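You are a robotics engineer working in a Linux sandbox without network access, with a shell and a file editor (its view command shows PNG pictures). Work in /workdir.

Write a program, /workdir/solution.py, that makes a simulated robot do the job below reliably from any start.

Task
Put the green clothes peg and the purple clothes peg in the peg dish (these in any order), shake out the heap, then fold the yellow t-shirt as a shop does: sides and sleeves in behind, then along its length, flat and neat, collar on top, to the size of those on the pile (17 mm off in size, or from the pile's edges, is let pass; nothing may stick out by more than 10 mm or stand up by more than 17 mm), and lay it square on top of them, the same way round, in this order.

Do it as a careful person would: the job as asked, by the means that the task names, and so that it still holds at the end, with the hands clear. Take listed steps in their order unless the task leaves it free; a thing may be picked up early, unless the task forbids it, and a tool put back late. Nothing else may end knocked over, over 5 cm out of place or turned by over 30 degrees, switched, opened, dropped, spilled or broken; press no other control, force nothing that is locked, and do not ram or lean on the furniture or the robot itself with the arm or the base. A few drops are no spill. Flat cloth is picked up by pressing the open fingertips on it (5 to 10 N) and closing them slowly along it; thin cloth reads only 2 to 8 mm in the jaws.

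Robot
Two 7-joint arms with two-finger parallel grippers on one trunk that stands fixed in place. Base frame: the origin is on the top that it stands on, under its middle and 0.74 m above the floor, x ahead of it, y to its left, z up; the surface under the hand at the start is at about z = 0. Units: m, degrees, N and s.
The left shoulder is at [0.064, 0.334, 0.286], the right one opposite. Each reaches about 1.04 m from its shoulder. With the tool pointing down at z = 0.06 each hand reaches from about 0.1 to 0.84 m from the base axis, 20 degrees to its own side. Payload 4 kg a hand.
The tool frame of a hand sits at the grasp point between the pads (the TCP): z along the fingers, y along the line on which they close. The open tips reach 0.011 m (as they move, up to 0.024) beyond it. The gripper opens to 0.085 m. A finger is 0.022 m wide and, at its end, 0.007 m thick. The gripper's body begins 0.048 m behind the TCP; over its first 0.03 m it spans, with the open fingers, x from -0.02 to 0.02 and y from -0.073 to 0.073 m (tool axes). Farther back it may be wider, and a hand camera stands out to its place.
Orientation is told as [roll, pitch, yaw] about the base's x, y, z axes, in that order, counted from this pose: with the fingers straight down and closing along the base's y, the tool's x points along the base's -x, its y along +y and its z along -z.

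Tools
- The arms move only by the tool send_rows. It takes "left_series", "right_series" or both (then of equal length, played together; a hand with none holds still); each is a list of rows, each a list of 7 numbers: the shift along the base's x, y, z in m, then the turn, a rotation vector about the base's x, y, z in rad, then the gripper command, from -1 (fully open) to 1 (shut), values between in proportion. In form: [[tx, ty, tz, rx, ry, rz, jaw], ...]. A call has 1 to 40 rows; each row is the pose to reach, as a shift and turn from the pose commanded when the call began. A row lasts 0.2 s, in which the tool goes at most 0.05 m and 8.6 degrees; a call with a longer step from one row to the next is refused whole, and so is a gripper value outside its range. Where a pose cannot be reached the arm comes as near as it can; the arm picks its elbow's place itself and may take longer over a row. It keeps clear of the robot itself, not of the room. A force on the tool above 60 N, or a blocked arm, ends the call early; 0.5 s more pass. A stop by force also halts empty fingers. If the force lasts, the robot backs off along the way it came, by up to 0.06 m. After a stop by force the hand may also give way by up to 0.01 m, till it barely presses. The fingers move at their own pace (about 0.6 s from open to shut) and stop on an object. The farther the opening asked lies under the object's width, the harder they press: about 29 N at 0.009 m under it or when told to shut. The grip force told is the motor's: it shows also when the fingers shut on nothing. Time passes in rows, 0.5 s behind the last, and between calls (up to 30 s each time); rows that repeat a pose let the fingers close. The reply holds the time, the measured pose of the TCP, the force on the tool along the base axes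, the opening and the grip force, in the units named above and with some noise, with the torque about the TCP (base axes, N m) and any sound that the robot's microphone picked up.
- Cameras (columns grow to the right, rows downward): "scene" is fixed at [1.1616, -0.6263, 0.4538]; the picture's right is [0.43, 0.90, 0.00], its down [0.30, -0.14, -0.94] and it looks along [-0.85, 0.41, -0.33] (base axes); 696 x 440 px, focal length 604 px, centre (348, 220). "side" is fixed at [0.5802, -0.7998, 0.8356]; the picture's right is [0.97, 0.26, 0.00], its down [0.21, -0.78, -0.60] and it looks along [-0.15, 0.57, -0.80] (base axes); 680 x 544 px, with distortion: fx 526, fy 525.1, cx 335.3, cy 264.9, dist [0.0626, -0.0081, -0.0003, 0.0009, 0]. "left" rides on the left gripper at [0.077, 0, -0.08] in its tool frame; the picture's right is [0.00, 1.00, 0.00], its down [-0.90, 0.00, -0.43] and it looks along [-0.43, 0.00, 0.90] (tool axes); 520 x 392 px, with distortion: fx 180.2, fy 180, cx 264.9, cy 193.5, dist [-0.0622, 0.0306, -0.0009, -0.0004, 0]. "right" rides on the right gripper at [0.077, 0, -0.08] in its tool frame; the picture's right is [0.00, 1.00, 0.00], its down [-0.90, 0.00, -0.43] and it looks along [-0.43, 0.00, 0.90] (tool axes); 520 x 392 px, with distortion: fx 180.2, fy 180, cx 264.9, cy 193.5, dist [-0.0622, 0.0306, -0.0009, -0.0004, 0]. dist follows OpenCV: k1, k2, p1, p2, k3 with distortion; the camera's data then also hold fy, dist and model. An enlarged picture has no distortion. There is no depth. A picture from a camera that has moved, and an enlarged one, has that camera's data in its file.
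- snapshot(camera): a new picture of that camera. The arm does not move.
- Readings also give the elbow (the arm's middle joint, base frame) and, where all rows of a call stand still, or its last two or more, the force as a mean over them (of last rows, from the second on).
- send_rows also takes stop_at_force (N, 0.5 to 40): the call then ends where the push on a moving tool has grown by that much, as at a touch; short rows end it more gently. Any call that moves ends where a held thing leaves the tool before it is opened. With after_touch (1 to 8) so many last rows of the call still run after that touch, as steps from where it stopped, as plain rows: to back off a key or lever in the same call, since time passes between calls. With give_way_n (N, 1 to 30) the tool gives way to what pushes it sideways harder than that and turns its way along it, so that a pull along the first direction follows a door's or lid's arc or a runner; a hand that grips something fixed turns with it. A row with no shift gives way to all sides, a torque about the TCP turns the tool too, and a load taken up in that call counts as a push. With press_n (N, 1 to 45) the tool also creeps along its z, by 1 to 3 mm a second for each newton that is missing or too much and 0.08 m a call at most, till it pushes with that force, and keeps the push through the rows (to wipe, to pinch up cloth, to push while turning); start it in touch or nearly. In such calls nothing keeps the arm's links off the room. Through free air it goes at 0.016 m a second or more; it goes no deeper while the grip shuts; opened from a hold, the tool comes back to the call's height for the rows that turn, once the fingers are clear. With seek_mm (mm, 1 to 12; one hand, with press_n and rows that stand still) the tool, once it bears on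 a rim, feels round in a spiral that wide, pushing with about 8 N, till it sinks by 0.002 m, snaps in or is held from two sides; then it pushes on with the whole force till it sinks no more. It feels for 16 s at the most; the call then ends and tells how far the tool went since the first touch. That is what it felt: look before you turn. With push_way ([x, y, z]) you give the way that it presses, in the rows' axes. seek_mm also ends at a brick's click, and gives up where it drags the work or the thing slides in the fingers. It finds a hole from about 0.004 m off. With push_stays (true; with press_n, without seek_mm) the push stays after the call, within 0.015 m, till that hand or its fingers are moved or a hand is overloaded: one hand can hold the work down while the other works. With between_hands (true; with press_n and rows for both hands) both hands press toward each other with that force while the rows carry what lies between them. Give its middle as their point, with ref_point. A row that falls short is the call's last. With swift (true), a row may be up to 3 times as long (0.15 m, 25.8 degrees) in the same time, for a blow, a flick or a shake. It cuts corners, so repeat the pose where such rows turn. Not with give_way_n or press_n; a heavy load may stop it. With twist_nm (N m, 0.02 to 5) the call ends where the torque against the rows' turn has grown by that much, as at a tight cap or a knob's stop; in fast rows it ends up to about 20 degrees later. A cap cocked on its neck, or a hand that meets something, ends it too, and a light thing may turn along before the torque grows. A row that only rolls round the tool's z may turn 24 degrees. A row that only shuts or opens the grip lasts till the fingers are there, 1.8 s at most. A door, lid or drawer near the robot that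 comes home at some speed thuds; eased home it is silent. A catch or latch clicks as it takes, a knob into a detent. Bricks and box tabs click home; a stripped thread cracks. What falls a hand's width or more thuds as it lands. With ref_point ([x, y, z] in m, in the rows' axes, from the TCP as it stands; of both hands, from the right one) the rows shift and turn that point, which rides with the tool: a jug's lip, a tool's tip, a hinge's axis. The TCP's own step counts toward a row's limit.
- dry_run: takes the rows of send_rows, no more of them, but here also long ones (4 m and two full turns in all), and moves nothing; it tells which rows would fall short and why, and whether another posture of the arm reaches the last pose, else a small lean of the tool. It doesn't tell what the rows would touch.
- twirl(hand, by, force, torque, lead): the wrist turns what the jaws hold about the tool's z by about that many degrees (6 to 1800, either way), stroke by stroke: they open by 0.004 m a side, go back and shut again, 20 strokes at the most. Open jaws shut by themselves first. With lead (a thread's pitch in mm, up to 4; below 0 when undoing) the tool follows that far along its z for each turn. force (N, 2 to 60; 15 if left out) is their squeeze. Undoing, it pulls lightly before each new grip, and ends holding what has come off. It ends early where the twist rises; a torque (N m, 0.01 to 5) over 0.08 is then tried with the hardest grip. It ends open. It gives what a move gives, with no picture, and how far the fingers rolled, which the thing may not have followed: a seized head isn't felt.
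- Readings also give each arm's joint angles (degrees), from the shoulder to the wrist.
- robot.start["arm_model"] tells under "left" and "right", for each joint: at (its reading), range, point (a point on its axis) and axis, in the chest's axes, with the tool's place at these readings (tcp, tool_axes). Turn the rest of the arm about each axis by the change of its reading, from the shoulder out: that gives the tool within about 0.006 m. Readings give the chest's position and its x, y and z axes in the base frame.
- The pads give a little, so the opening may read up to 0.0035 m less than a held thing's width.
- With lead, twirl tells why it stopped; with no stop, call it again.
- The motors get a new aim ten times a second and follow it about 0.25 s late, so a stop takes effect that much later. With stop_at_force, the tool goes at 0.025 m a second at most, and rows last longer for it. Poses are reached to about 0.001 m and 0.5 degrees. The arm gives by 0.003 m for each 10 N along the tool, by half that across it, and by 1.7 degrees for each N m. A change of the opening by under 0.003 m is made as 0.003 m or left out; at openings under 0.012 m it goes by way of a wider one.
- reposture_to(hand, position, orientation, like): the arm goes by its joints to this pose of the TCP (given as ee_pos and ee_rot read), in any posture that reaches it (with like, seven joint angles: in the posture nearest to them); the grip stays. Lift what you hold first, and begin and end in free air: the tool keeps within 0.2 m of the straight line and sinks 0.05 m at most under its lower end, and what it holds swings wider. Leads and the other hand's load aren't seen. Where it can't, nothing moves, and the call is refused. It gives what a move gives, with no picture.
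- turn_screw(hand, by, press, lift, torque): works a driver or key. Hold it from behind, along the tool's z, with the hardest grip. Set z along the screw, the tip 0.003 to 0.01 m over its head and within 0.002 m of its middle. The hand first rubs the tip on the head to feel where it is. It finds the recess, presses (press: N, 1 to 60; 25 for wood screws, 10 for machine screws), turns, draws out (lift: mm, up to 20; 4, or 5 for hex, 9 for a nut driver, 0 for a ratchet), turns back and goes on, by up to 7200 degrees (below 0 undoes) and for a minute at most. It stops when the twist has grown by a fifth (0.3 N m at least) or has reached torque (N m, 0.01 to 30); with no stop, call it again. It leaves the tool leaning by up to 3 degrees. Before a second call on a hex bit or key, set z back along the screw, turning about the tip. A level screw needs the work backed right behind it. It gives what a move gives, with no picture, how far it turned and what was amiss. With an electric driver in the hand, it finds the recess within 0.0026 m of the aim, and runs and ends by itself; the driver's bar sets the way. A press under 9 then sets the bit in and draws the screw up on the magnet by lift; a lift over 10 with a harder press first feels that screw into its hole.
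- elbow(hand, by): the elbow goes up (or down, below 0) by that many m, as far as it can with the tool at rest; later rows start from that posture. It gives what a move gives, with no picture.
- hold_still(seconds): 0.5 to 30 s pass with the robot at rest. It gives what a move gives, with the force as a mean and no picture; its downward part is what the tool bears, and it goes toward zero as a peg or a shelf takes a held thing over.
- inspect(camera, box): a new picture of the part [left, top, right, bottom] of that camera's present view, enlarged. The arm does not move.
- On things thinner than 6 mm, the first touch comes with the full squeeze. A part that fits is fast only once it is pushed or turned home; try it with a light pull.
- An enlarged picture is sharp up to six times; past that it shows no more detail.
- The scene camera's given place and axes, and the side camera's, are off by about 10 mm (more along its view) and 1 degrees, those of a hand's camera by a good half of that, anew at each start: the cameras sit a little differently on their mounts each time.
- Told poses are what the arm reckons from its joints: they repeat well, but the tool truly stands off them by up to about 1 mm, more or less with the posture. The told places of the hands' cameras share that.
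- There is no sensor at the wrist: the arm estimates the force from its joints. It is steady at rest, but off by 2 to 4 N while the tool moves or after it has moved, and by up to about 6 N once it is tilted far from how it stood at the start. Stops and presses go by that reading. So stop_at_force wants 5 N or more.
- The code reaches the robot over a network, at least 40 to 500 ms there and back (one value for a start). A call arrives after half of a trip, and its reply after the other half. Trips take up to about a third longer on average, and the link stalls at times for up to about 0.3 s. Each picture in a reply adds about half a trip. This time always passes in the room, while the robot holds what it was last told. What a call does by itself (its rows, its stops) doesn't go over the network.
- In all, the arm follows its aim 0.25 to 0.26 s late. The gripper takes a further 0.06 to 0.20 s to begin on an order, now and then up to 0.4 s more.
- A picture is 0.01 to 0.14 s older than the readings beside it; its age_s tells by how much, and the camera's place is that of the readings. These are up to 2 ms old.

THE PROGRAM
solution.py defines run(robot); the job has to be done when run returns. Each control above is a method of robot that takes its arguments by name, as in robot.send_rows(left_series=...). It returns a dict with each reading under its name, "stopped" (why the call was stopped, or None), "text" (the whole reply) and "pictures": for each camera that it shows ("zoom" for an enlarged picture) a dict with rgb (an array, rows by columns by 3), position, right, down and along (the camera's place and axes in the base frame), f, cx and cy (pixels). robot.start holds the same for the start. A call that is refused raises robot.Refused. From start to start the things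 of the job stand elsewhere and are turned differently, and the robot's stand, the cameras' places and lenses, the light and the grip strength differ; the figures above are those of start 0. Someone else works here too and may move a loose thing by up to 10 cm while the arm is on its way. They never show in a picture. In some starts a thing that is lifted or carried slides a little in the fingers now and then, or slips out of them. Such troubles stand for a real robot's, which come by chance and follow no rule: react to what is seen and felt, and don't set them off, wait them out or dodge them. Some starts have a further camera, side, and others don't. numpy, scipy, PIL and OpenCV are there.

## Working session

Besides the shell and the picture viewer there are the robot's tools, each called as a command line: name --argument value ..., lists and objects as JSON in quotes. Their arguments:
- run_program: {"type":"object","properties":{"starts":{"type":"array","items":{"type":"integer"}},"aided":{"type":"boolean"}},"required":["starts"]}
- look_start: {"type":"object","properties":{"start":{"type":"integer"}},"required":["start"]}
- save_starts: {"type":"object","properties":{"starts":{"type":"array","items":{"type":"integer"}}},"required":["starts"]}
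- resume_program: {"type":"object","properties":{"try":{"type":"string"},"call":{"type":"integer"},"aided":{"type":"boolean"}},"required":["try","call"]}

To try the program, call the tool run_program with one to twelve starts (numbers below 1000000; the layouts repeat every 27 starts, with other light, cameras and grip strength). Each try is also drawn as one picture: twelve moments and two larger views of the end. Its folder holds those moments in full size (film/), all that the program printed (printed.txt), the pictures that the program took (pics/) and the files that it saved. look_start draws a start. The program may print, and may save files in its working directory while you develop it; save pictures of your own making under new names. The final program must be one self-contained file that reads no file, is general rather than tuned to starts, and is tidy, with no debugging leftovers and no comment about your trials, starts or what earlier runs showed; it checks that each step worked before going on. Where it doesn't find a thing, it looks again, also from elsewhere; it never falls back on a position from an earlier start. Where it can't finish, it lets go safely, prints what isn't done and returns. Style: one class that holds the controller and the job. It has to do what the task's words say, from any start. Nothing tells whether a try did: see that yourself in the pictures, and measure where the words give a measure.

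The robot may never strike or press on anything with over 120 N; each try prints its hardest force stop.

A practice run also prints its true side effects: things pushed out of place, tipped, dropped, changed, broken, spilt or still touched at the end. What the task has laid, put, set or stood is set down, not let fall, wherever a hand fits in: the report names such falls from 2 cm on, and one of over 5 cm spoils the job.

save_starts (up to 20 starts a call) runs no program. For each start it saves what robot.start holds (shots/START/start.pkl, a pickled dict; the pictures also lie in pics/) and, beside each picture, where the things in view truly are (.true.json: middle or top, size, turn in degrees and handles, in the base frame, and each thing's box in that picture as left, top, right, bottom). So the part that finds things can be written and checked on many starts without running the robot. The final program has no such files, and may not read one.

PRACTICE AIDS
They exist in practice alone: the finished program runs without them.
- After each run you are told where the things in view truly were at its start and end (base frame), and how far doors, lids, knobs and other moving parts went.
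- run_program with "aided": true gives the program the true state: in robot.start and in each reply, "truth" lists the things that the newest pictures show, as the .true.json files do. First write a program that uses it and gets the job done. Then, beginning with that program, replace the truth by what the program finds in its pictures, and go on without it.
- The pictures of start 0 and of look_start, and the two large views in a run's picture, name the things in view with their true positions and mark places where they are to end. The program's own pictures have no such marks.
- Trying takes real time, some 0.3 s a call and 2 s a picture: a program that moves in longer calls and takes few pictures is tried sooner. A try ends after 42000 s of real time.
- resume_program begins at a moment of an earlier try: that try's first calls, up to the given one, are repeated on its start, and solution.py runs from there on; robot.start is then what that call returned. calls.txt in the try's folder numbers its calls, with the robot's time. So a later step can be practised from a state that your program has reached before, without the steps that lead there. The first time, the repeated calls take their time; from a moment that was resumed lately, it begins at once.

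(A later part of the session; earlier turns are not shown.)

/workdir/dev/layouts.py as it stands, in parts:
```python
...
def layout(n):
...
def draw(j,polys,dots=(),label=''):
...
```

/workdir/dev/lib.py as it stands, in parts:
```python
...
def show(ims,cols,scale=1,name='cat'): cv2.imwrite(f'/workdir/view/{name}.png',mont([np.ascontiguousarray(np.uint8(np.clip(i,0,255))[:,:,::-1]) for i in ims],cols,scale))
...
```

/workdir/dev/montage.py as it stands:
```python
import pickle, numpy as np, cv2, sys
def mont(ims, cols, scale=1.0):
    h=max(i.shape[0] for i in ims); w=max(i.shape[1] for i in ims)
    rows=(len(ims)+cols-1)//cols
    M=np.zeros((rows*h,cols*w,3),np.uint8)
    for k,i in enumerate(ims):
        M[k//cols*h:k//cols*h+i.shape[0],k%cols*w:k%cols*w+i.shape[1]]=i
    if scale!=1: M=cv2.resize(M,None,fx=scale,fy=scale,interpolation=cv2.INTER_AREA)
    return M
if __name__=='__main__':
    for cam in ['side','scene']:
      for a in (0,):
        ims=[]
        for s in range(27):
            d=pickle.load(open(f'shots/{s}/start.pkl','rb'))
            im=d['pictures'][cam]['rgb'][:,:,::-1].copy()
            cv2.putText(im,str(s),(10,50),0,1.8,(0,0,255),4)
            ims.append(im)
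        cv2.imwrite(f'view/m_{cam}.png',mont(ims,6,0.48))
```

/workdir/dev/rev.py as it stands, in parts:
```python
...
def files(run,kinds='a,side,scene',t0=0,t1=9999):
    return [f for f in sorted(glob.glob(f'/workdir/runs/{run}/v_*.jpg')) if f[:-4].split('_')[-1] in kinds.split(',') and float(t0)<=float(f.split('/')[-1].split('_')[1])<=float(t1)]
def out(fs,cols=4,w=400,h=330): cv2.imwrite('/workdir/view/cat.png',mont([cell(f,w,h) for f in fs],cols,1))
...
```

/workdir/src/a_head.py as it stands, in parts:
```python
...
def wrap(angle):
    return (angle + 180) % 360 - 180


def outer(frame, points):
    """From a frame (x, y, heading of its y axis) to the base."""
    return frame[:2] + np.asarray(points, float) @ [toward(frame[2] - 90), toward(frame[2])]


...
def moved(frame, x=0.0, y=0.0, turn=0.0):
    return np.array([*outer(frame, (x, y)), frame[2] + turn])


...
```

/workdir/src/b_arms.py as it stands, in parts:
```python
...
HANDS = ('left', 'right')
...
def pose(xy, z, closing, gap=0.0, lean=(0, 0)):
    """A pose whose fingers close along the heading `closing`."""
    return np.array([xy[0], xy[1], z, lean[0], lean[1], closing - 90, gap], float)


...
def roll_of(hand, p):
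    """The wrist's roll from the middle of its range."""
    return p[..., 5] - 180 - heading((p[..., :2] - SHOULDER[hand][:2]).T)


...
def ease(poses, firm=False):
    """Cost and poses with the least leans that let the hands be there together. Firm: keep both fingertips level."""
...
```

View /workdir/view/cat.png

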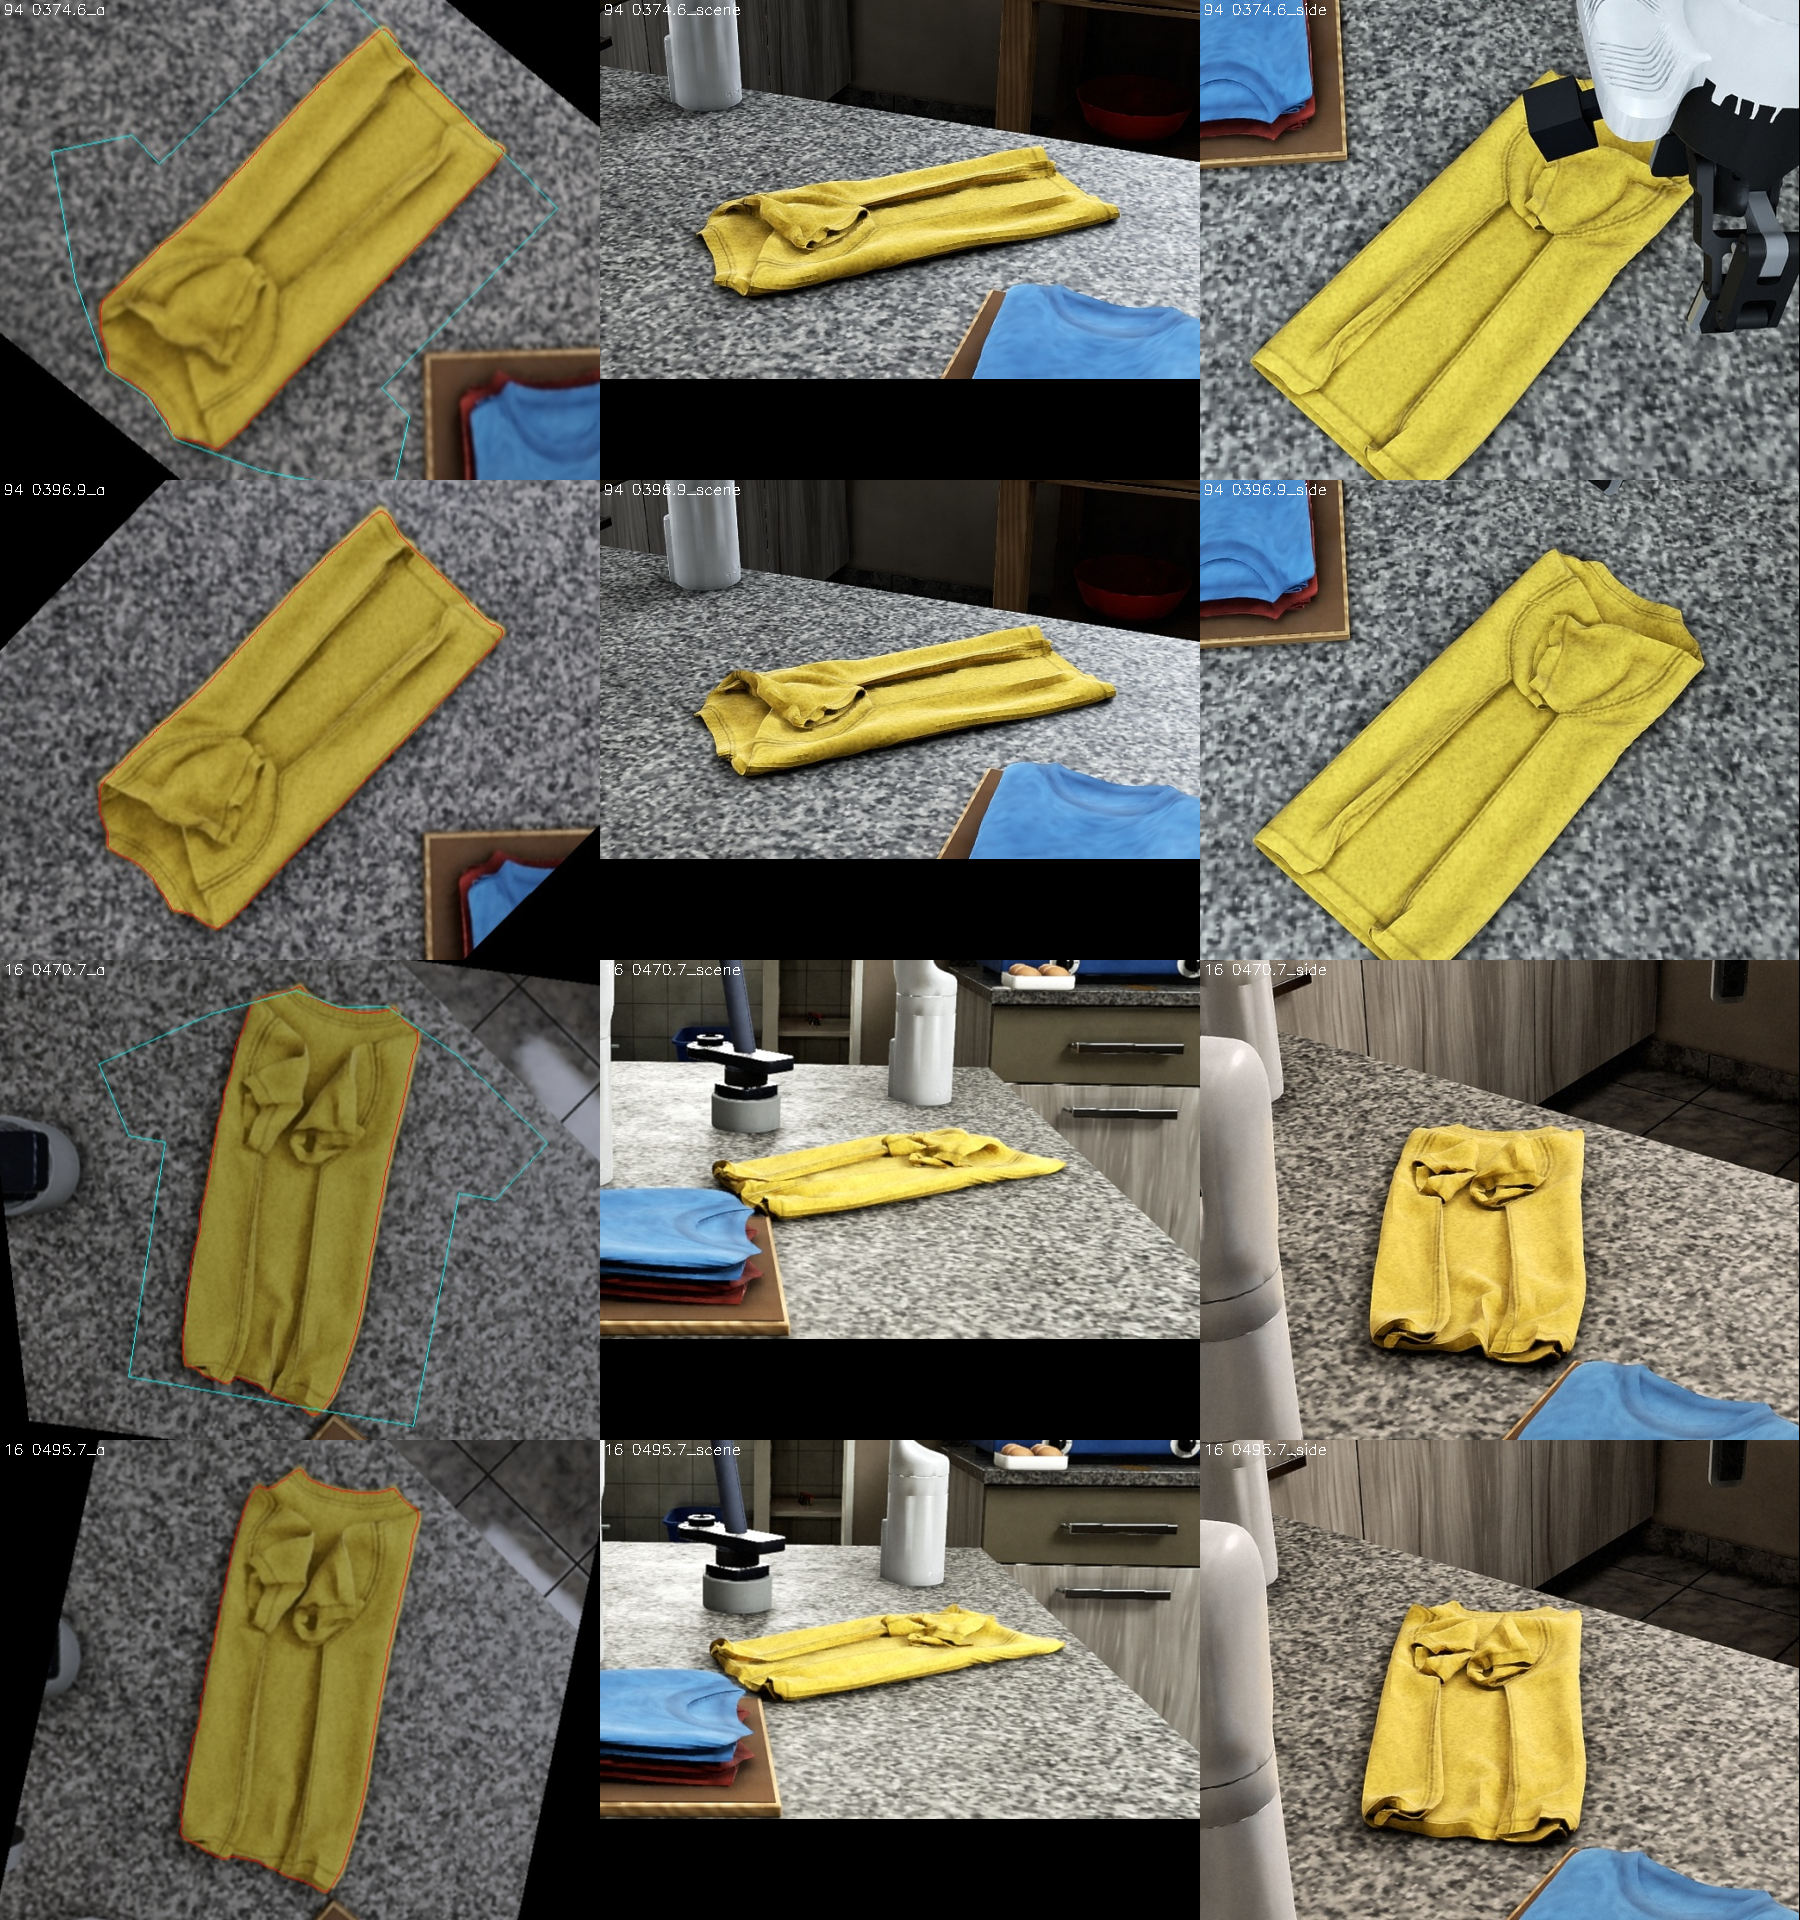

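```bash
cd /workdir && python3 - <<'E'
import sys; sys.path.insert(0,'dev')
from rev import *
fs=files('012_start65','a,side,scene',350,362)+files('012_start65','a,side,scene',400,404)+files('012_start160','a,side,scene',355,360)
fs=fs[:2]+[fs[1]]+fs[2:]
print(len(fs)); out(fs,3,640,480)
E
grep TRUTH runs/012_start65/log.txt | tail -n 7; cat runs/012_start65/printed.txt | cut -c1-600 | head -30
```

```text
12
[4599s t=351.8] TRUTH {'centre': [0.261, 0.112, 0.029], 'corners': [[0.213, -0.083, 0.005], [0.382, 0.123, 0.042], [0.243, 0.236, 0.032], [0.074, 0.043, 0.004]], 'top_z': 0.14, 'own_corners': [[0.175, -0.04, 0.013], [0.122, 0.011, 0.009], [0.315, 0.121, 0.034], [0.293, 0.124, 0.02]], 'lies_open': 0.35, 'neck': [0.283, 0.146, 0.132]}
[4847s t=361.6] TRUTH {'centre': [0.211, 0.057, 0.014], 'corners': [[0.209, -0.094, 0.002], [0.34, 0.074, 0.022], [0.186, 0.184, 0.012], [0.064, 0.027, 0.013]], 'top_z': 0.039, 'own_corners': [[0.167, -0.053, 0.009], [0.111, -0.002, 0.01], [0.243, 0.044, 0.013], [0.244, 0.071, 0.017]], 'lies_open': 0.29, 'neck': [0.148, -0.029, 0.007]}
[5529s t=387.0] TRUTH {'centre': [0.526, 0.125, 0.022], 'corners': [[0.452, 0.037, 0.058], [0.618, 0.052, 0.051], [0.608, 0.25, 0.014], [0.419, 0.226, 0.002]], 'top_z': 0.077, 'own_corners': [[0.479, 0.23, 0.008], [0.554, 0.236, 0.01], [0.498, 0.109, 0.011], [0.516, 0.095, 0.019]], 'lies_open': 0.25, 'neck': [0.512, 0.224, 0.006]}
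[5651s t=389.1] TRUTH {'centre': [0.525, 0.031, 0.043], 'corners': [[0.613, -0.038, 0.084], [0.625, 0.128, 0.014], [0.435, 0.138, 0.002], [0.442, -0.032, 0.085]], 'top_z': 0.123, 'own_corners': [[0.494, 0.132, 0.007], [0.569, 0.125, 0.01], [0.495, 0.018, 0.036], [0.511, 0.012, 0.056]], 'lies_open': 0.22, 'neck': [0.526, 0.12, 0.006]}
[5861s t=392.1] TRUTH {'centre': [0.515, -0.146, 0.065], 'corners': [[0.429, -0.237, 0.068], [0.609, -0.226, 0.071], [0.604, -0.018, 0.047], [0.429, -0.018, 0.039]], 'top_z': 0.093, 'own_corners': [[0.485, -0.024, 0.054], [0.548, -0.026, 0.055], [0.484, -0.156, 0.065], [0.501, -0.179, 0.067]], 'lies_open': 0.27, 'neck': [0.519, -0.05, 0.06]}
[6001s t=402.8] TRUTH {'centre': [0.515, -0.15, 0.066], 'corners': [[0.427, -0.24, 0.06], [0.61, -0.231, 0.066], [0.603, -0.018, 0.045], [0.429, -0.018, 0.038]], 'top_z': 0.096, 'own_corners': [[0.484, -0.023, 0.054], [0.548, -0.027, 0.054], [0.484, -0.158, 0.065], [0.502, -0.179, 0.068]], 'lies_open': 0.29, 'neck': [0.521, -0.056, 0.06]}
[6202s t=431.7] TRUTH {'centre': [0.515, -0.15, 0.065], 'corners': [[0.427, -0.24, 0.056], [0.61, -0.233, 0.061], [0.603, -0.019, 0.043], [0.428, -0.019, 0.037]], 'top_z': 0.096, 'own_corners': [[0.484, -0.023, 0.053], [0.548, -0.027, 0.054], [0.484, -0.158, 0.065], [0.502, -0.179, 0.068]], 'lies_open': 0.29, 'neck': [0.521, -0.056, 0.06]}
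took 6214 s ............................................................................................................................................................................................................................................................................................................................................................................................................................................................................................................................................................................................................
```

View /workdir/view/cat.png

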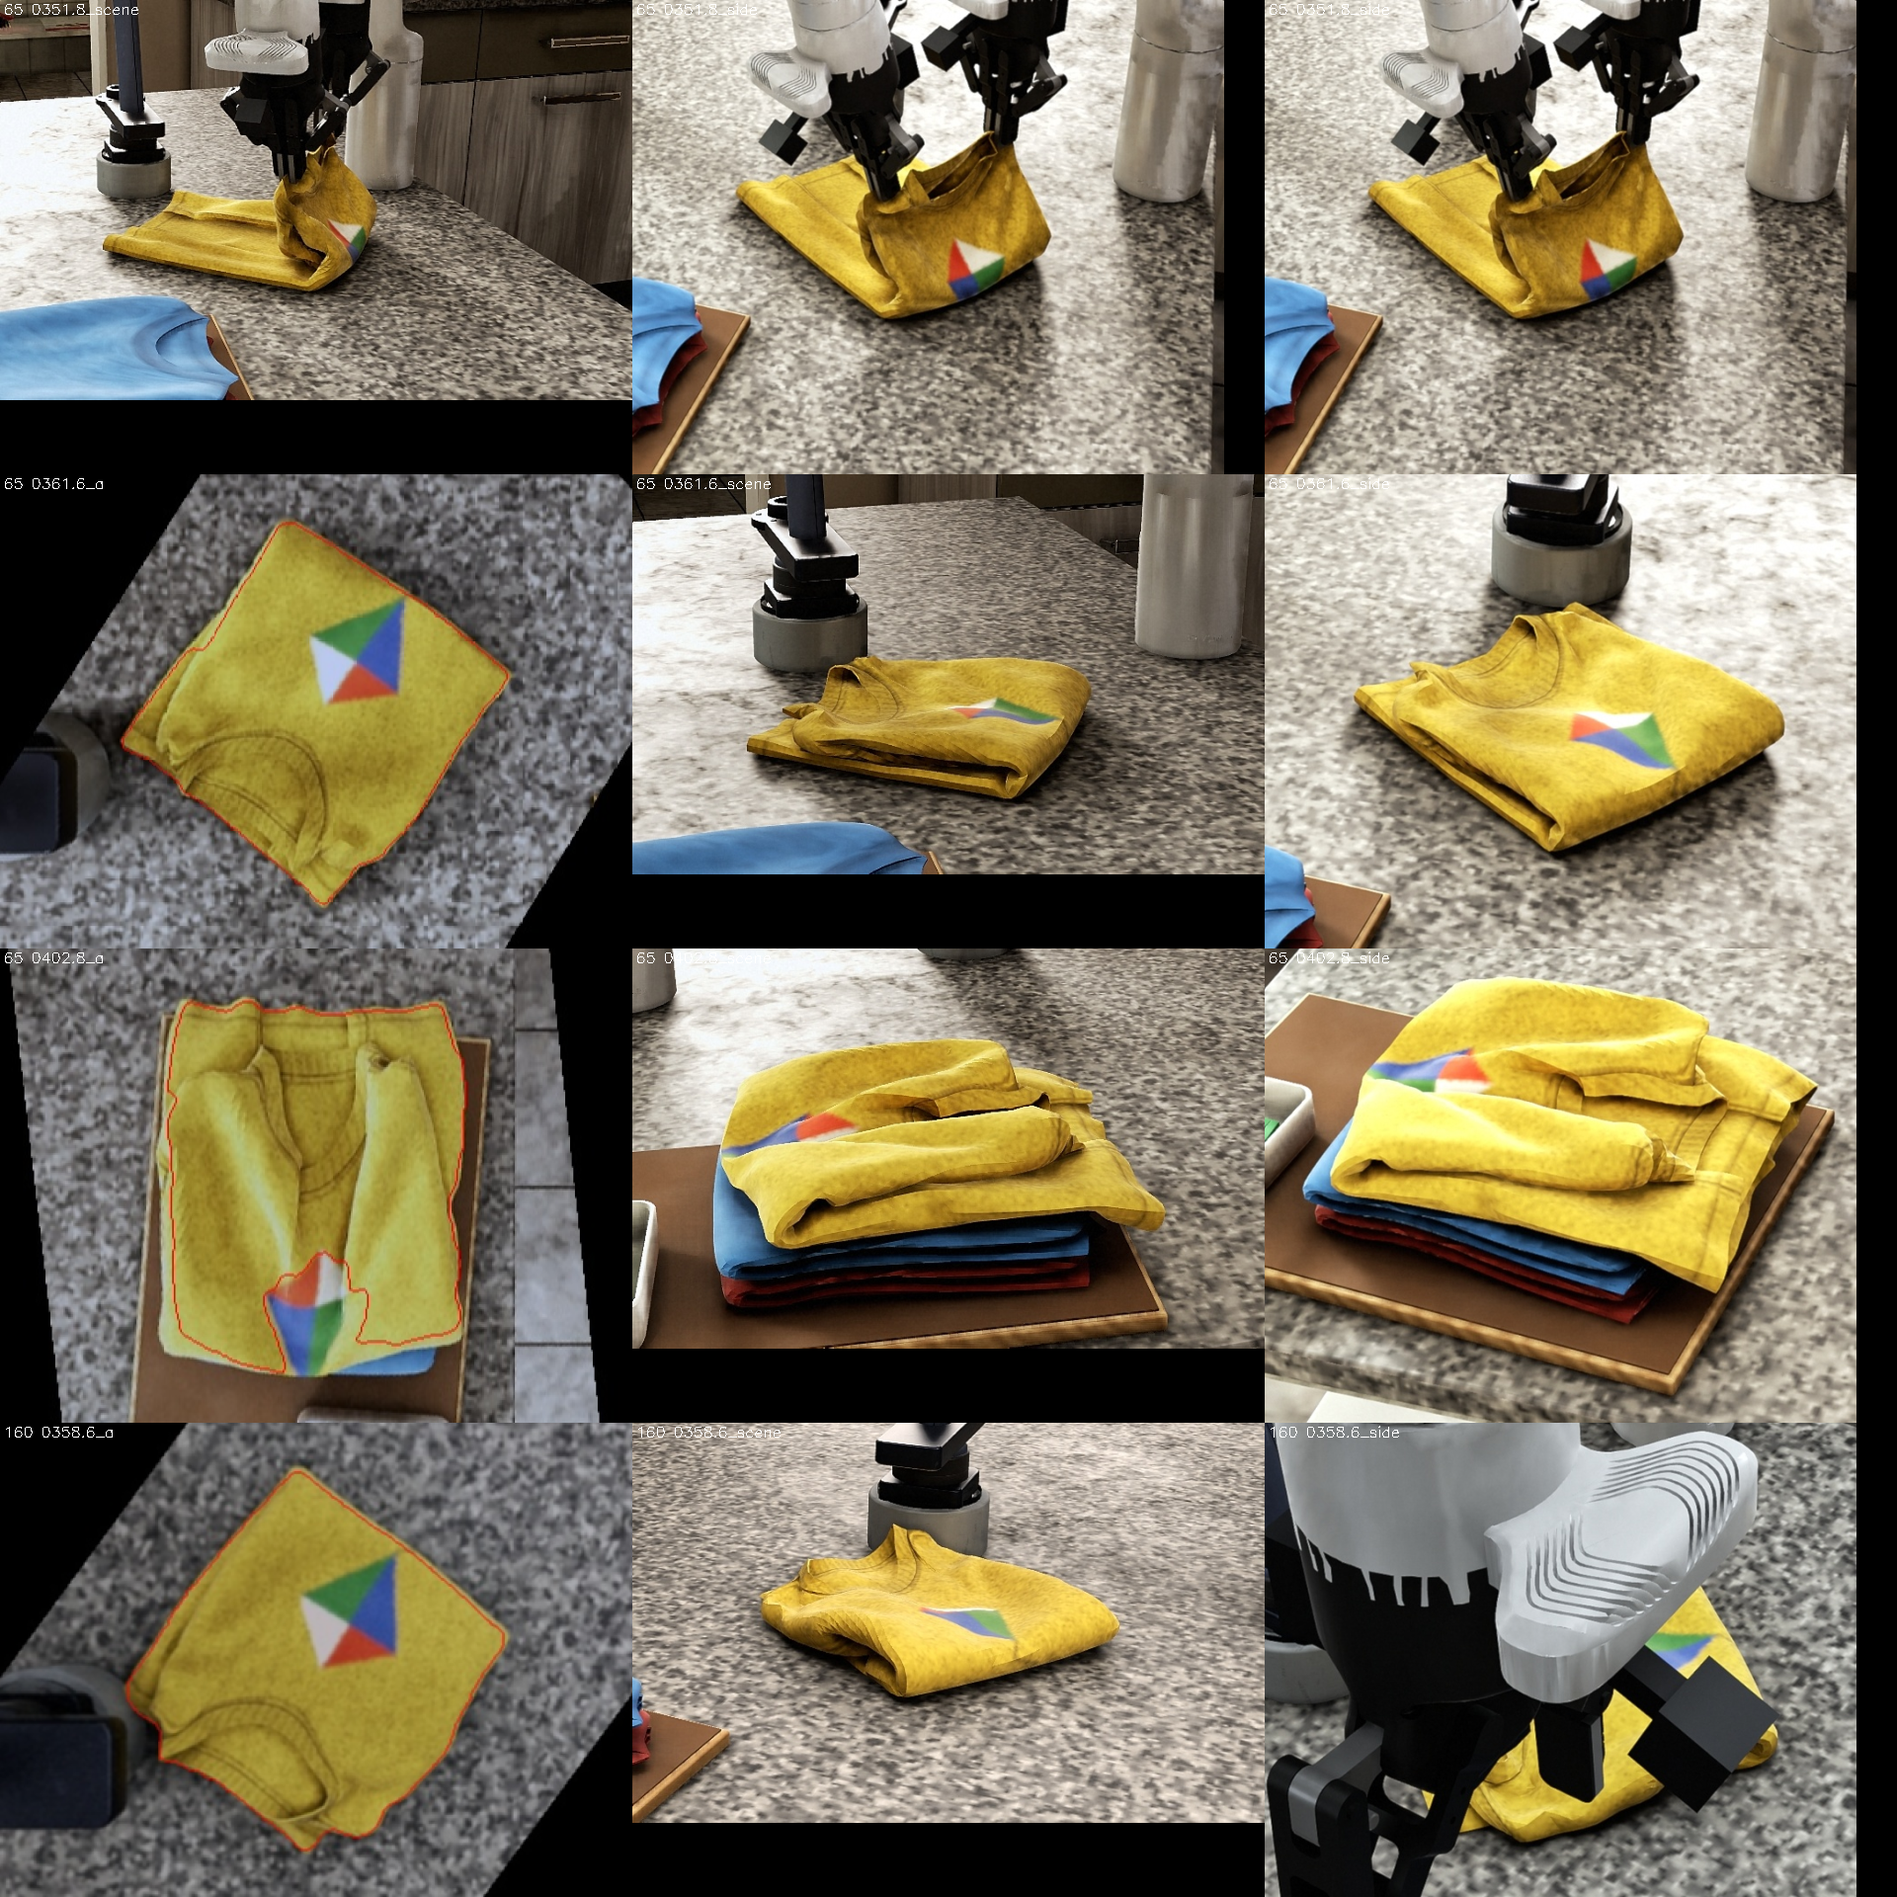

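```bash
cd /workdir && cat dev/layouts.py; cat dev/mock.py; cat dev/lib.py; cat dev/build.py
```

```text
"""approximate counters and true boards of all layouts, for offline planning"""
from lib import *
FAR={1:.675,3:.765,6:.68,7:.57,9:.665,10:.775,11:.675,12:.76,13:.855,17:.785,18:.785,21:.572,22:.785,23:.665,25:.655,26:.567}
TURN={0:(-45,.825,-.255),2:(-45,.915,-.455),15:(-45,.82,-.36),16:(-45,.78,-.27),19:(-45,.775,-.44),20:(-45,.77,-.40),4:(45,.845,-.38),5:(45,.82,-.51),8:(45,.885,-.39),14:(45,.79,-.40),24:(45,.865,-.51)}
def layout(n):
    n%=27; T=things(n); a,far,right=TURN.get(n) or (0,FAR[n],-.406)
    j=object.__new__(ShirtFolder); j.say=lambda *a:None
    j.counter=np.array([*(toward(a)*(far-.55)+toward(a+90)*(right+.4)),a]); j.counter_size=np.array([.8,1.1])
    fr=lambda t:np.array([*t['centre'][:2],t['yaw']+90])
    b=T.get('laundry board'); p=T.get('folded blue t-shirt')
    j.board=fr(b) if b else moved(fr(p),0,-.051) if p else {13:np.array([.70,-.21,90.]),16:np.array([.30,-.46,48.])}[n]
    j.pile=moved(j.board,.002,.051); j.pile_size=np.array(PILE); j.dish=moved(j.board,.057,-.13,90)
    j.heap=np.array(T['yellow t-shirt']['own_corners'])[:,:2]; j.at={h:p.copy() for h,p in REST.items()}; j.places={}
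    return j
def draw(j,polys,dots=(),label=''):
    im=np.full((260,300,3),40,'u1'); px=lambda P:np.int32(np.c_[150-np.array(P)[...,1].ravel()*190,215-np.array(P)[...,0].ravel()*190])
    cv2.fillPoly(im,[px(outer(j.counter,CORNERS*j.counter_size))],(130,130,130)); cv2.fillPoly(im,[px(outer(j.board,CORNERS*BOARD))],(120,70,30)); cv2.fillPoly(im,[px(outer(j.pile,CORNERS*PILE))],(50,120,255))
    for p in px([[0,0],[.06,.33],[.06,-.33]]): cv2.circle(im,p,9,(255,255,255),-1)
    for P,c in polys: cv2.polylines(im,[px(P)],True,c,1,cv2.LINE_AA)
    for P,c in dots:
        for p in px(P): cv2.circle(im,p,2,c,-1)
    cv2.putText(im,label,(3,14),0,.45,(255,255,255),1); return im
"""whole cloth flow on a kinematic stand-in with ideal outlines"""
from layouts import *
from fake import Fake
import io
HEAP=np.array([(-.014,-.02),(0.01,-.022),(.03,.0),(.04,-.07),(.12,-.075),(.16,-.06),(.17,-.012),(.218,-.01),(.214,.03),(.20,.07),(.16,.06),(.12,.11),(.06,.09),(.01,.04),(-.012,.02),(-.014,-.02)])
def clipx(P,lo,hi): return np.c_[np.clip(P[:,0],lo,hi),P[:,1]]
def ol(P):
    cells=raster(P.mean(0),.45,.001); m=np.zeros(cells.shape[:2],'u1'); cv2.fillPoly(m,[np.int32((P-cells[0,0])*1000)],1); return outline_of(m>0,cells)
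class Mock(ShirtFolder):
    def dev_start(s): s.variant=0; s.notes=[]; s.polys=[]; s.worst=0
    def say(s,*a): s.notes.append(a)
    def say_move(s,hands,short,n): pass
    def move(s,path,*a,**k):
        full=[dict(s.at)]
        for p in path: full.append({**full[-1],**p})
        e=strain(full)
        if e>0.018:
            import inspect; D=between(full); A={h:arm_model(h,np.array([d[h] for d in D])) for h in HANDS}; o=overlap(A['left'][1],A['right'][1]); q=(A['left'][0]+A['right'][0]+o).argmax()
            s.notes.append(('STRAIN',inspect.stack()[1].function,'%d/%d l%.0f r%.0f o%.0f'%(q,len(D),A['left'][0][q]*1e3,A['right'][0][q]*1e3,o[q]*1e3)))
            if os.environ.get('V'): print(s.notes[-1],D[q])
        return super().move(path,*a,**k)
    def keep(s): pass
    def dev_shot(s,*a): pass
    def dev_frame(s,*a): pass
    def find(s,*a): pass
    def picture(s,*a): pass
    def holds_cloth(s,h): return True
    def pinch(s,path,grips,inset=INSET): s.inset=inset; s.grips=grips; return super().pinch(path,grips,inset)
    def edge_below(s,*a): return -s.inset
    def see_shirt(s,half,z=0): s.look(s.places['yellow'],half); o=ol(s.P); s.polys.append(s.P); return o,(stretch_between(o,*s.hem) if s.hem is not None else None),s.up
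    def draw_out(s,path,site,widest,shake):
        super().draw_out(path,site,widest,shake)
        if shake: s.P=outer(site,DRAPED); s.hem=outer(site,[(.17,.32),(-.17,.32)]); s.up=bool(np.linalg.norm(s.grips[0][:2])>np.linalg.norm(s.grips[1][:2]))
        else: s.F=moved(site,0,-INSET); s.P=outer(s.F,SHIRT); s.hem=None; s.up=False; s.n=0
    def fetch(s,o,goal):
        p=s.places['yellow']; super().fetch(o,goal); d=(s.places['yellow']-p)*2; k=np.linalg.norm(s.P-s.grips[0][:2],axis=1)<.05; s.P=s.P+d*k[:,None]
    def fold(s,*a):
        r=super().fold(*a); s.n+=1
        s.P=outer(s.F,[clipx(SHIRT,-.092,1),clipx(SHIRT,-.092,.092),np.array([(-.092,0),(-.05,-.013),(.05,-.013),(.092,0),(.092,.21),(-.092,.21)])][s.n-1]); return r
def work(n):
    j=layout(n); m=Mock(Fake(n%27)); m.variant=n//27
    for k in('counter','counter_size','board','pile','pile_size','dish'): setattr(m,k,getattr(j,k))
    C,D=j.heap[2:]; m.P=outer(np.array([*D,heading(C-D)+90]),HEAP); m.hem=None; m.up=False; m.places={'yellow':(C+D)/2}; t=time.time()
    m.home()
    try: m.fold_shirt(); end='ok'
    except RuntimeError as e: end=str(e)
    out=[]
    for a in m.notes:
        if a[0]=='sites': out.append('S'+str([(float(c),int(s[2])) for c,s in a[1][:3]]))
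        if a[0]=='lay': out.append('lay %.1f A%s'%(a[1],None if a[3] is None else int(a[3][2])))
        if a[0] in('fold','fetch'): out.append('%s %.1f'%a[:2])
        if a[0]=='packet': out.append('Z %.1f'%a[3])
        if a[0] in('STRAIN','REFUSED'): out.append('%s!%s'%a[1:3])
    print(n,int(j.counter[2]),end,'%.0fs'%(time.time()-t),'T%.0f'%m.robot.t,' | '.join(out),flush=True)
    cols=[(255,0,0),(255,160,0),(255,255,0),(0,255,0),(0,255,255),(255,0,255)]
    return draw(j,[(p,cols[min(i,5)]) for i,p in enumerate(m.polys)],[],str(n))
if __name__=='__main__':
    from multiprocessing import Pool
    ns=[int(a) for a in sys.argv[1:]] or range(27)
    show(Pool(2).map(work,ns,1),min(7,len(ns)),0.9 if len(ns)>6 else 1.3)
import sys,glob,json,os,pickle,time,numpy as np,cv2
sys.path.insert(0,'/workdir/dev')
from geo import load
from truths import things
from montage import mont
exec(compile(''.join(open(f).read() for f in sorted(glob.glob('/workdir/src/*.py'))),'solution.py','exec'),globals())
np.set_printoptions(suppress=True,precision=3,linewidth=220)
def show(ims,cols,scale=1,name='cat'): cv2.imwrite(f'/workdir/view/{name}.png',mont([np.ascontiguousarray(np.uint8(np.clip(i,0,255))[:,:,::-1]) for i in ims],cols,scale))
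def pics(run,kind=None):
    out=[];hand=None
    for f in sorted(glob.glob(f'/workdir/runs/{run}/pics/*.png')):
        k=f[:-4].split('_')[-1]
        if k in HANDS: hand=k
        if k in HANDS+('zoom',) and not f.split('/')[-1].startswith('000') and (kind is None or (k=='zoom')==(kind=='zoom')): out.append((f,hand))
    return out
def shot(fh,gap=OPEN): return {**load(fh[0]),'hand':fh[1],'gap':gap}
def job(run,k=0):
    j=object.__new__(ShirtFolder); fs=sorted(glob.glob(f'/workdir/runs/{run}/state_*.pkl'),key=lambda f:float(f.split('_')[-1][:-4])); vars(j).update(pickle.load(open(fs[k],'rb'))); j.say=lambda *a:None; return j
import glob,sys
s=''.join(open(f).read() for f in sorted(glob.glob('/workdir/src/*.py')))
if 'final' in sys.argv: s=''.join(l for l in s.splitlines(True) if not l.rstrip().endswith('# DEV'))
compile(s,'solution.py','exec'); open('/workdir/solution.py','w').write(s); print(len(s.splitlines()),'lines')
```

```bash
cd /workdir/dev && python3 - <<'E'
from layouts import *
ims=[]
for n in range(27):
    j=layout(n)
    print(n,'counter',j.counter.round(2),'pile',j.pile.round(3),'heapC/D',j.heap[2:].round(2).tolist())
    ims.append(draw(j,[(outer(j.pile,[(0,0),(0,.11)]),(255,255,255))],[(j.heap,(255,255,0))],str(n)))
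show(ims,7,0.9)
E
```

```text
0 counter [  0.3   -0.09 -45.  ] pile [ 0.482 -0.456 39.   ] heapC/D [[0.82, -0.13], [0.62, -0.09]]
1 counter [ 0.12 -0.01  0.  ] pile [ 0.497 -0.144 90.   ] heapC/D [[0.61, 0.27], [0.41, 0.24]]
2 counter [  0.22  -0.3  -45.  ] pile [ 0.469 -0.561 49.   ] heapC/D [[0.78, -0.29], [0.6, -0.2]]
3 counter [ 0.21 -0.01  0.  ] pile [  0.53   -0.117 112.   ] heapC/D [[0.63, 0.29], [0.5, 0.14]]
4 counter [ 0.19  0.22 45.  ] pile [  0.494   0.377 134.   ] heapC/D [[0.27, 0.72], [0.17, 0.54]]
5 counter [ 0.27  0.11 45.  ] pile [  0.627   0.309 132.   ] heapC/D [[0.29, 0.62], [0.23, 0.42]]
6 counter [ 0.13 -0.01  0.  ] pile [ 0.437 -0.137 91.   ] heapC/D [[0.53, 0.26], [0.35, 0.16]]
7 counter [ 0.02 -0.01  0.  ] pile [ 0.417 -0.137 85.   ] heapC/D [[0.41, 0.29], [0.22, 0.21]]
8 counter [ 0.23  0.24 45.  ] pile [  0.573   0.478 127.   ] heapC/D [[0.26, 0.8], [0.26, 0.6]]
9 counter [ 0.12 -0.01  0.  ] pile [ 0.488 -0.12  91.   ] heapC/D [[0.58, 0.28], [0.38, 0.23]]
10 counter [ 0.22 -0.01  0.  ] pile [ 0.583 -0.128 91.   ] heapC/D [[0.62, 0.29], [0.48, 0.14]]
11 counter [ 0.12 -0.01  0.  ] pile [ 0.52  -0.151 85.   ] heapC/D [[0.49, 0.29], [0.34, 0.16]]
12 counter [ 0.21 -0.01  0.  ] pile [ 0.565 -0.137 88.   ] heapC/D [[0.64, 0.32], [0.51, 0.16]]
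13 counter [ 0.3  -0.01  0.  ] pile [ 0.702 -0.159 90.   ] heapC/D [[0.75, 0.29], [0.6, 0.15]]
14 counter [ 0.17  0.17 45.  ] pile [  0.612   0.286 144.   ] heapC/D [[0.31, 0.64], [0.34, 0.43]]
15 counter [  0.22  -0.16 -45.  ] pile [ 0.461 -0.53  43.   ] heapC/D [[0.81, -0.28], [0.62, -0.21]]
16 counter [  0.25  -0.07 -45.  ] pile [ 0.336 -0.423 48.   ] heapC/D [[0.65, -0.17], [0.45, -0.14]]
17 counter [ 0.24 -0.01  0.  ] pile [ 0.596 -0.129 93.   ] heapC/D [[0.67, 0.31], [0.5, 0.2]]
18 counter [ 0.24 -0.01  0.  ] pile [ 0.57  -0.137 89.   ] heapC/D [[0.61, 0.29], [0.44, 0.17]]
19 counter [  0.13  -0.19 -45.  ] pile [ 0.301 -0.549 35.   ] heapC/D [[0.69, -0.29], [0.48, -0.3]]
20 counter [  0.16  -0.16 -45.  ] pile [ 0.275 -0.526 54.   ] heapC/D [[0.65, -0.33], [0.45, -0.27]]
21 counter [ 0.02 -0.01  0.  ] pile [ 0.391 -0.127 98.   ] heapC/D [[0.39, 0.29], [0.23, 0.16]]
22 counter [ 0.24 -0.01  0.  ] pile [ 0.607 -0.146 88.   ] heapC/D [[0.65, 0.27], [0.45, 0.21]]
23 counter [ 0.12 -0.01  0.  ] pile [ 0.476 -0.126 90.   ] heapC/D [[0.53, 0.28], [0.35, 0.2]]
24 counter [ 0.3   0.14 45.  ] pile [  0.638   0.311 134.   ] heapC/D [[0.36, 0.64], [0.29, 0.45]]
25 counter [ 0.1  -0.01  0.  ] pile [ 0.498 -0.152 85.   ] heapC/D [[0.54, 0.26], [0.36, 0.16]]
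26 counter [ 0.02 -0.01  0.  ] pile [ 0.402 -0.127 79.   ] heapC/D [[0.39, 0.3], [0.23, 0.17]]
```

View /workdir/view/cat.png

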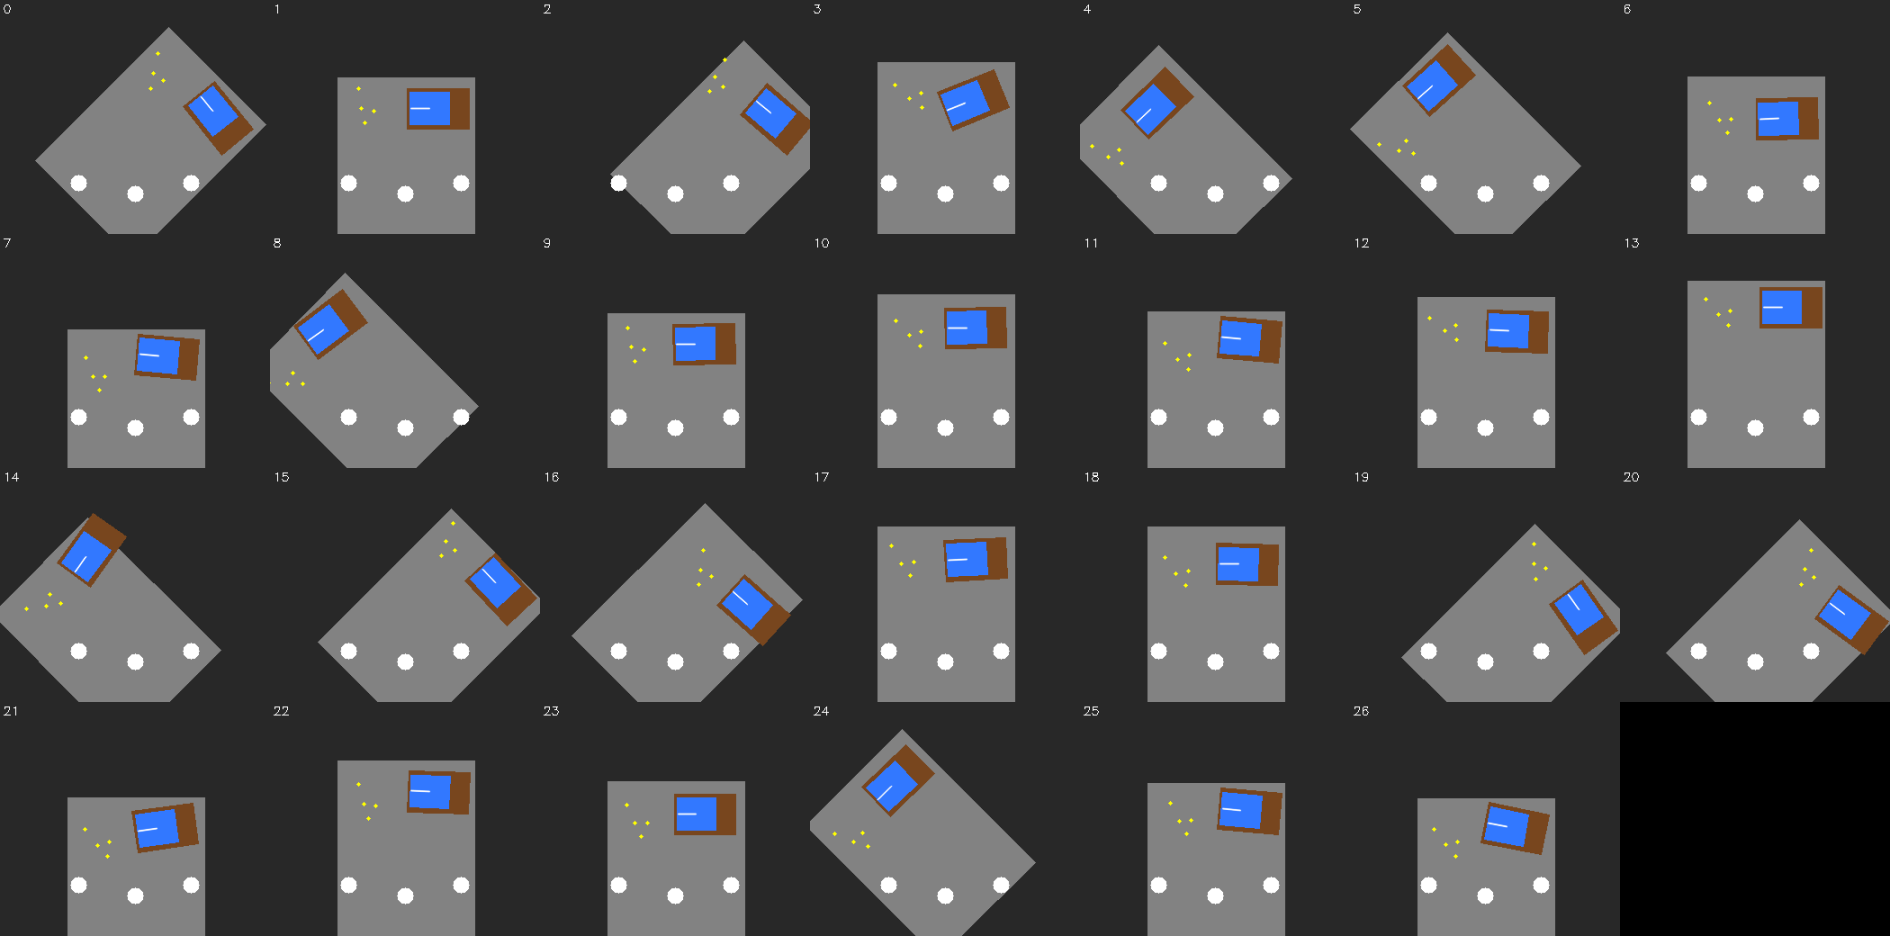

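```bash
cd /workdir/dev && python3 - <<'E'
from layouts import *
for n in [0,2,15,16,19,20,4,5,8,14,24,13,22,7,3]:
    j=layout(n); s=f'{n:2d} '
    for name,y in ('collar',0.09),('fold',-0.09):
        for order in (1,-1):
            G=[moved(j.pile,x*order,y) for x in (-0.07,0.07)]
            best=(9e9,)
            for fl in itertools.product((0,180),repeat=2):
                P={}
                for h,g,f in zip(HANDS,G,fl):
                    p=pose(g,0.07,g[2]+f); p[5]+=wrap(roll_of(h,p))-roll_of(h,p); P[h]=p
                c,Q=ease(P)
                if c<best[0]: best=c,Q
            c,Q=best
            s+=f'| {name} L={"far" if order==-1 else "near"} {c:5.2f} l{np.hypot(*Q["left"][3:5]):3.0f} r{np.hypot(*Q["right"][3:5]):3.0f} '
    print(s)
E
```

```text
 0 | collar L=near  0.10 l 24 r  6 | collar L=far  1.92 l 49 r 22 | fold L=near  0.10 l 30 r  0 | fold L=far  2.44 l 48 r 25 
 2 | collar L=near  0.12 l 36 r  0 | collar L=far  3.71 l 49 r 27 | fold L=near  0.20 l 48 r  0 | fold L=far  5.84 l 47 r 30 
15 | collar L=near  0.12 l 36 r  0 | collar L=far  3.32 l 49 r 25 | fold L=near  0.14 l 43 r  0 | fold L=far  4.42 l 48 r 31 
16 | collar L=near  0.06 l 18 r  0 | collar L=far  0.17 l 46 r  0 | fold L=near  0.12 l 27 r  8 | fold L=far  0.26 l 48 r 22 
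19 | collar L=near  0.11 l 30 r  0 | collar L=far  1.47 l 48 r 27 | fold L=near  0.14 l 43 r  0 | fold L=far  2.81 l 48 r 36 
20 | collar L=near  0.09 l 25 r  0 | collar L=far  0.24 l 46 r 22 | fold L=near  0.15 l 44 r  0 | fold L=far  1.88 l 47 r 32 
 4 | collar L=near  0.75 l 25 r 47 | collar L=far  0.08 l  0 r 24 | fold L=near  0.78 l 24 r 42 | fold L=far  0.08 l 12 r 12 
 5 | collar L=near  1.45 l 18 r 48 | collar L=far  0.10 l  0 r 27 | fold L=near  1.37 l 19 r 48 | fold L=far  0.11 l  8 r 25 
 8 | collar L=near  4.95 l 30 r 48 | collar L=far  0.15 l  0 r 46 | fold L=near  3.38 l 19 r 48 | fold L=far  0.12 l  0 r 36 
14 | collar L=near  1.25 l 24 r 47 | collar L=far  0.08 l 12 r 12 | fold L=near  1.00 l 22 r 47 | fold L=far  0.09 l  0 r 25 
24 | collar L=near  1.51 l 18 r 48 | collar L=far  0.10 l  6 r 24 | fold L=near  1.63 l 22 r 48 | fold L=far  0.13 l 13 r 25 
13 | collar L=near  0.14 l 30 r 13 | collar L=far  0.18 l 32 r 19 | fold L=near  0.12 l 27 r  8 | fold L=far  0.24 l 48 r 19 
22 | collar L=near  0.06 l 19 r  0 | collar L=far  0.11 l  8 r 24 | fold L=near  0.06 l 19 r  0 | fold L=far  0.18 l 30 r 22 
 7 | collar L=near  0.06 l  0 r 18 | collar L=far  0.06 l  0 r 18 | fold L=near  0.06 l  0 r 18 | fold L=far  0.09 l 13 r 13 
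 3 | collar L=near  0.06 l 18 r  0 | collar L=far  0.07 l  6 r 13 | fold L=near  0.06 l 18 r  0 | fold L=far  0.11 l 19 r 13 
```

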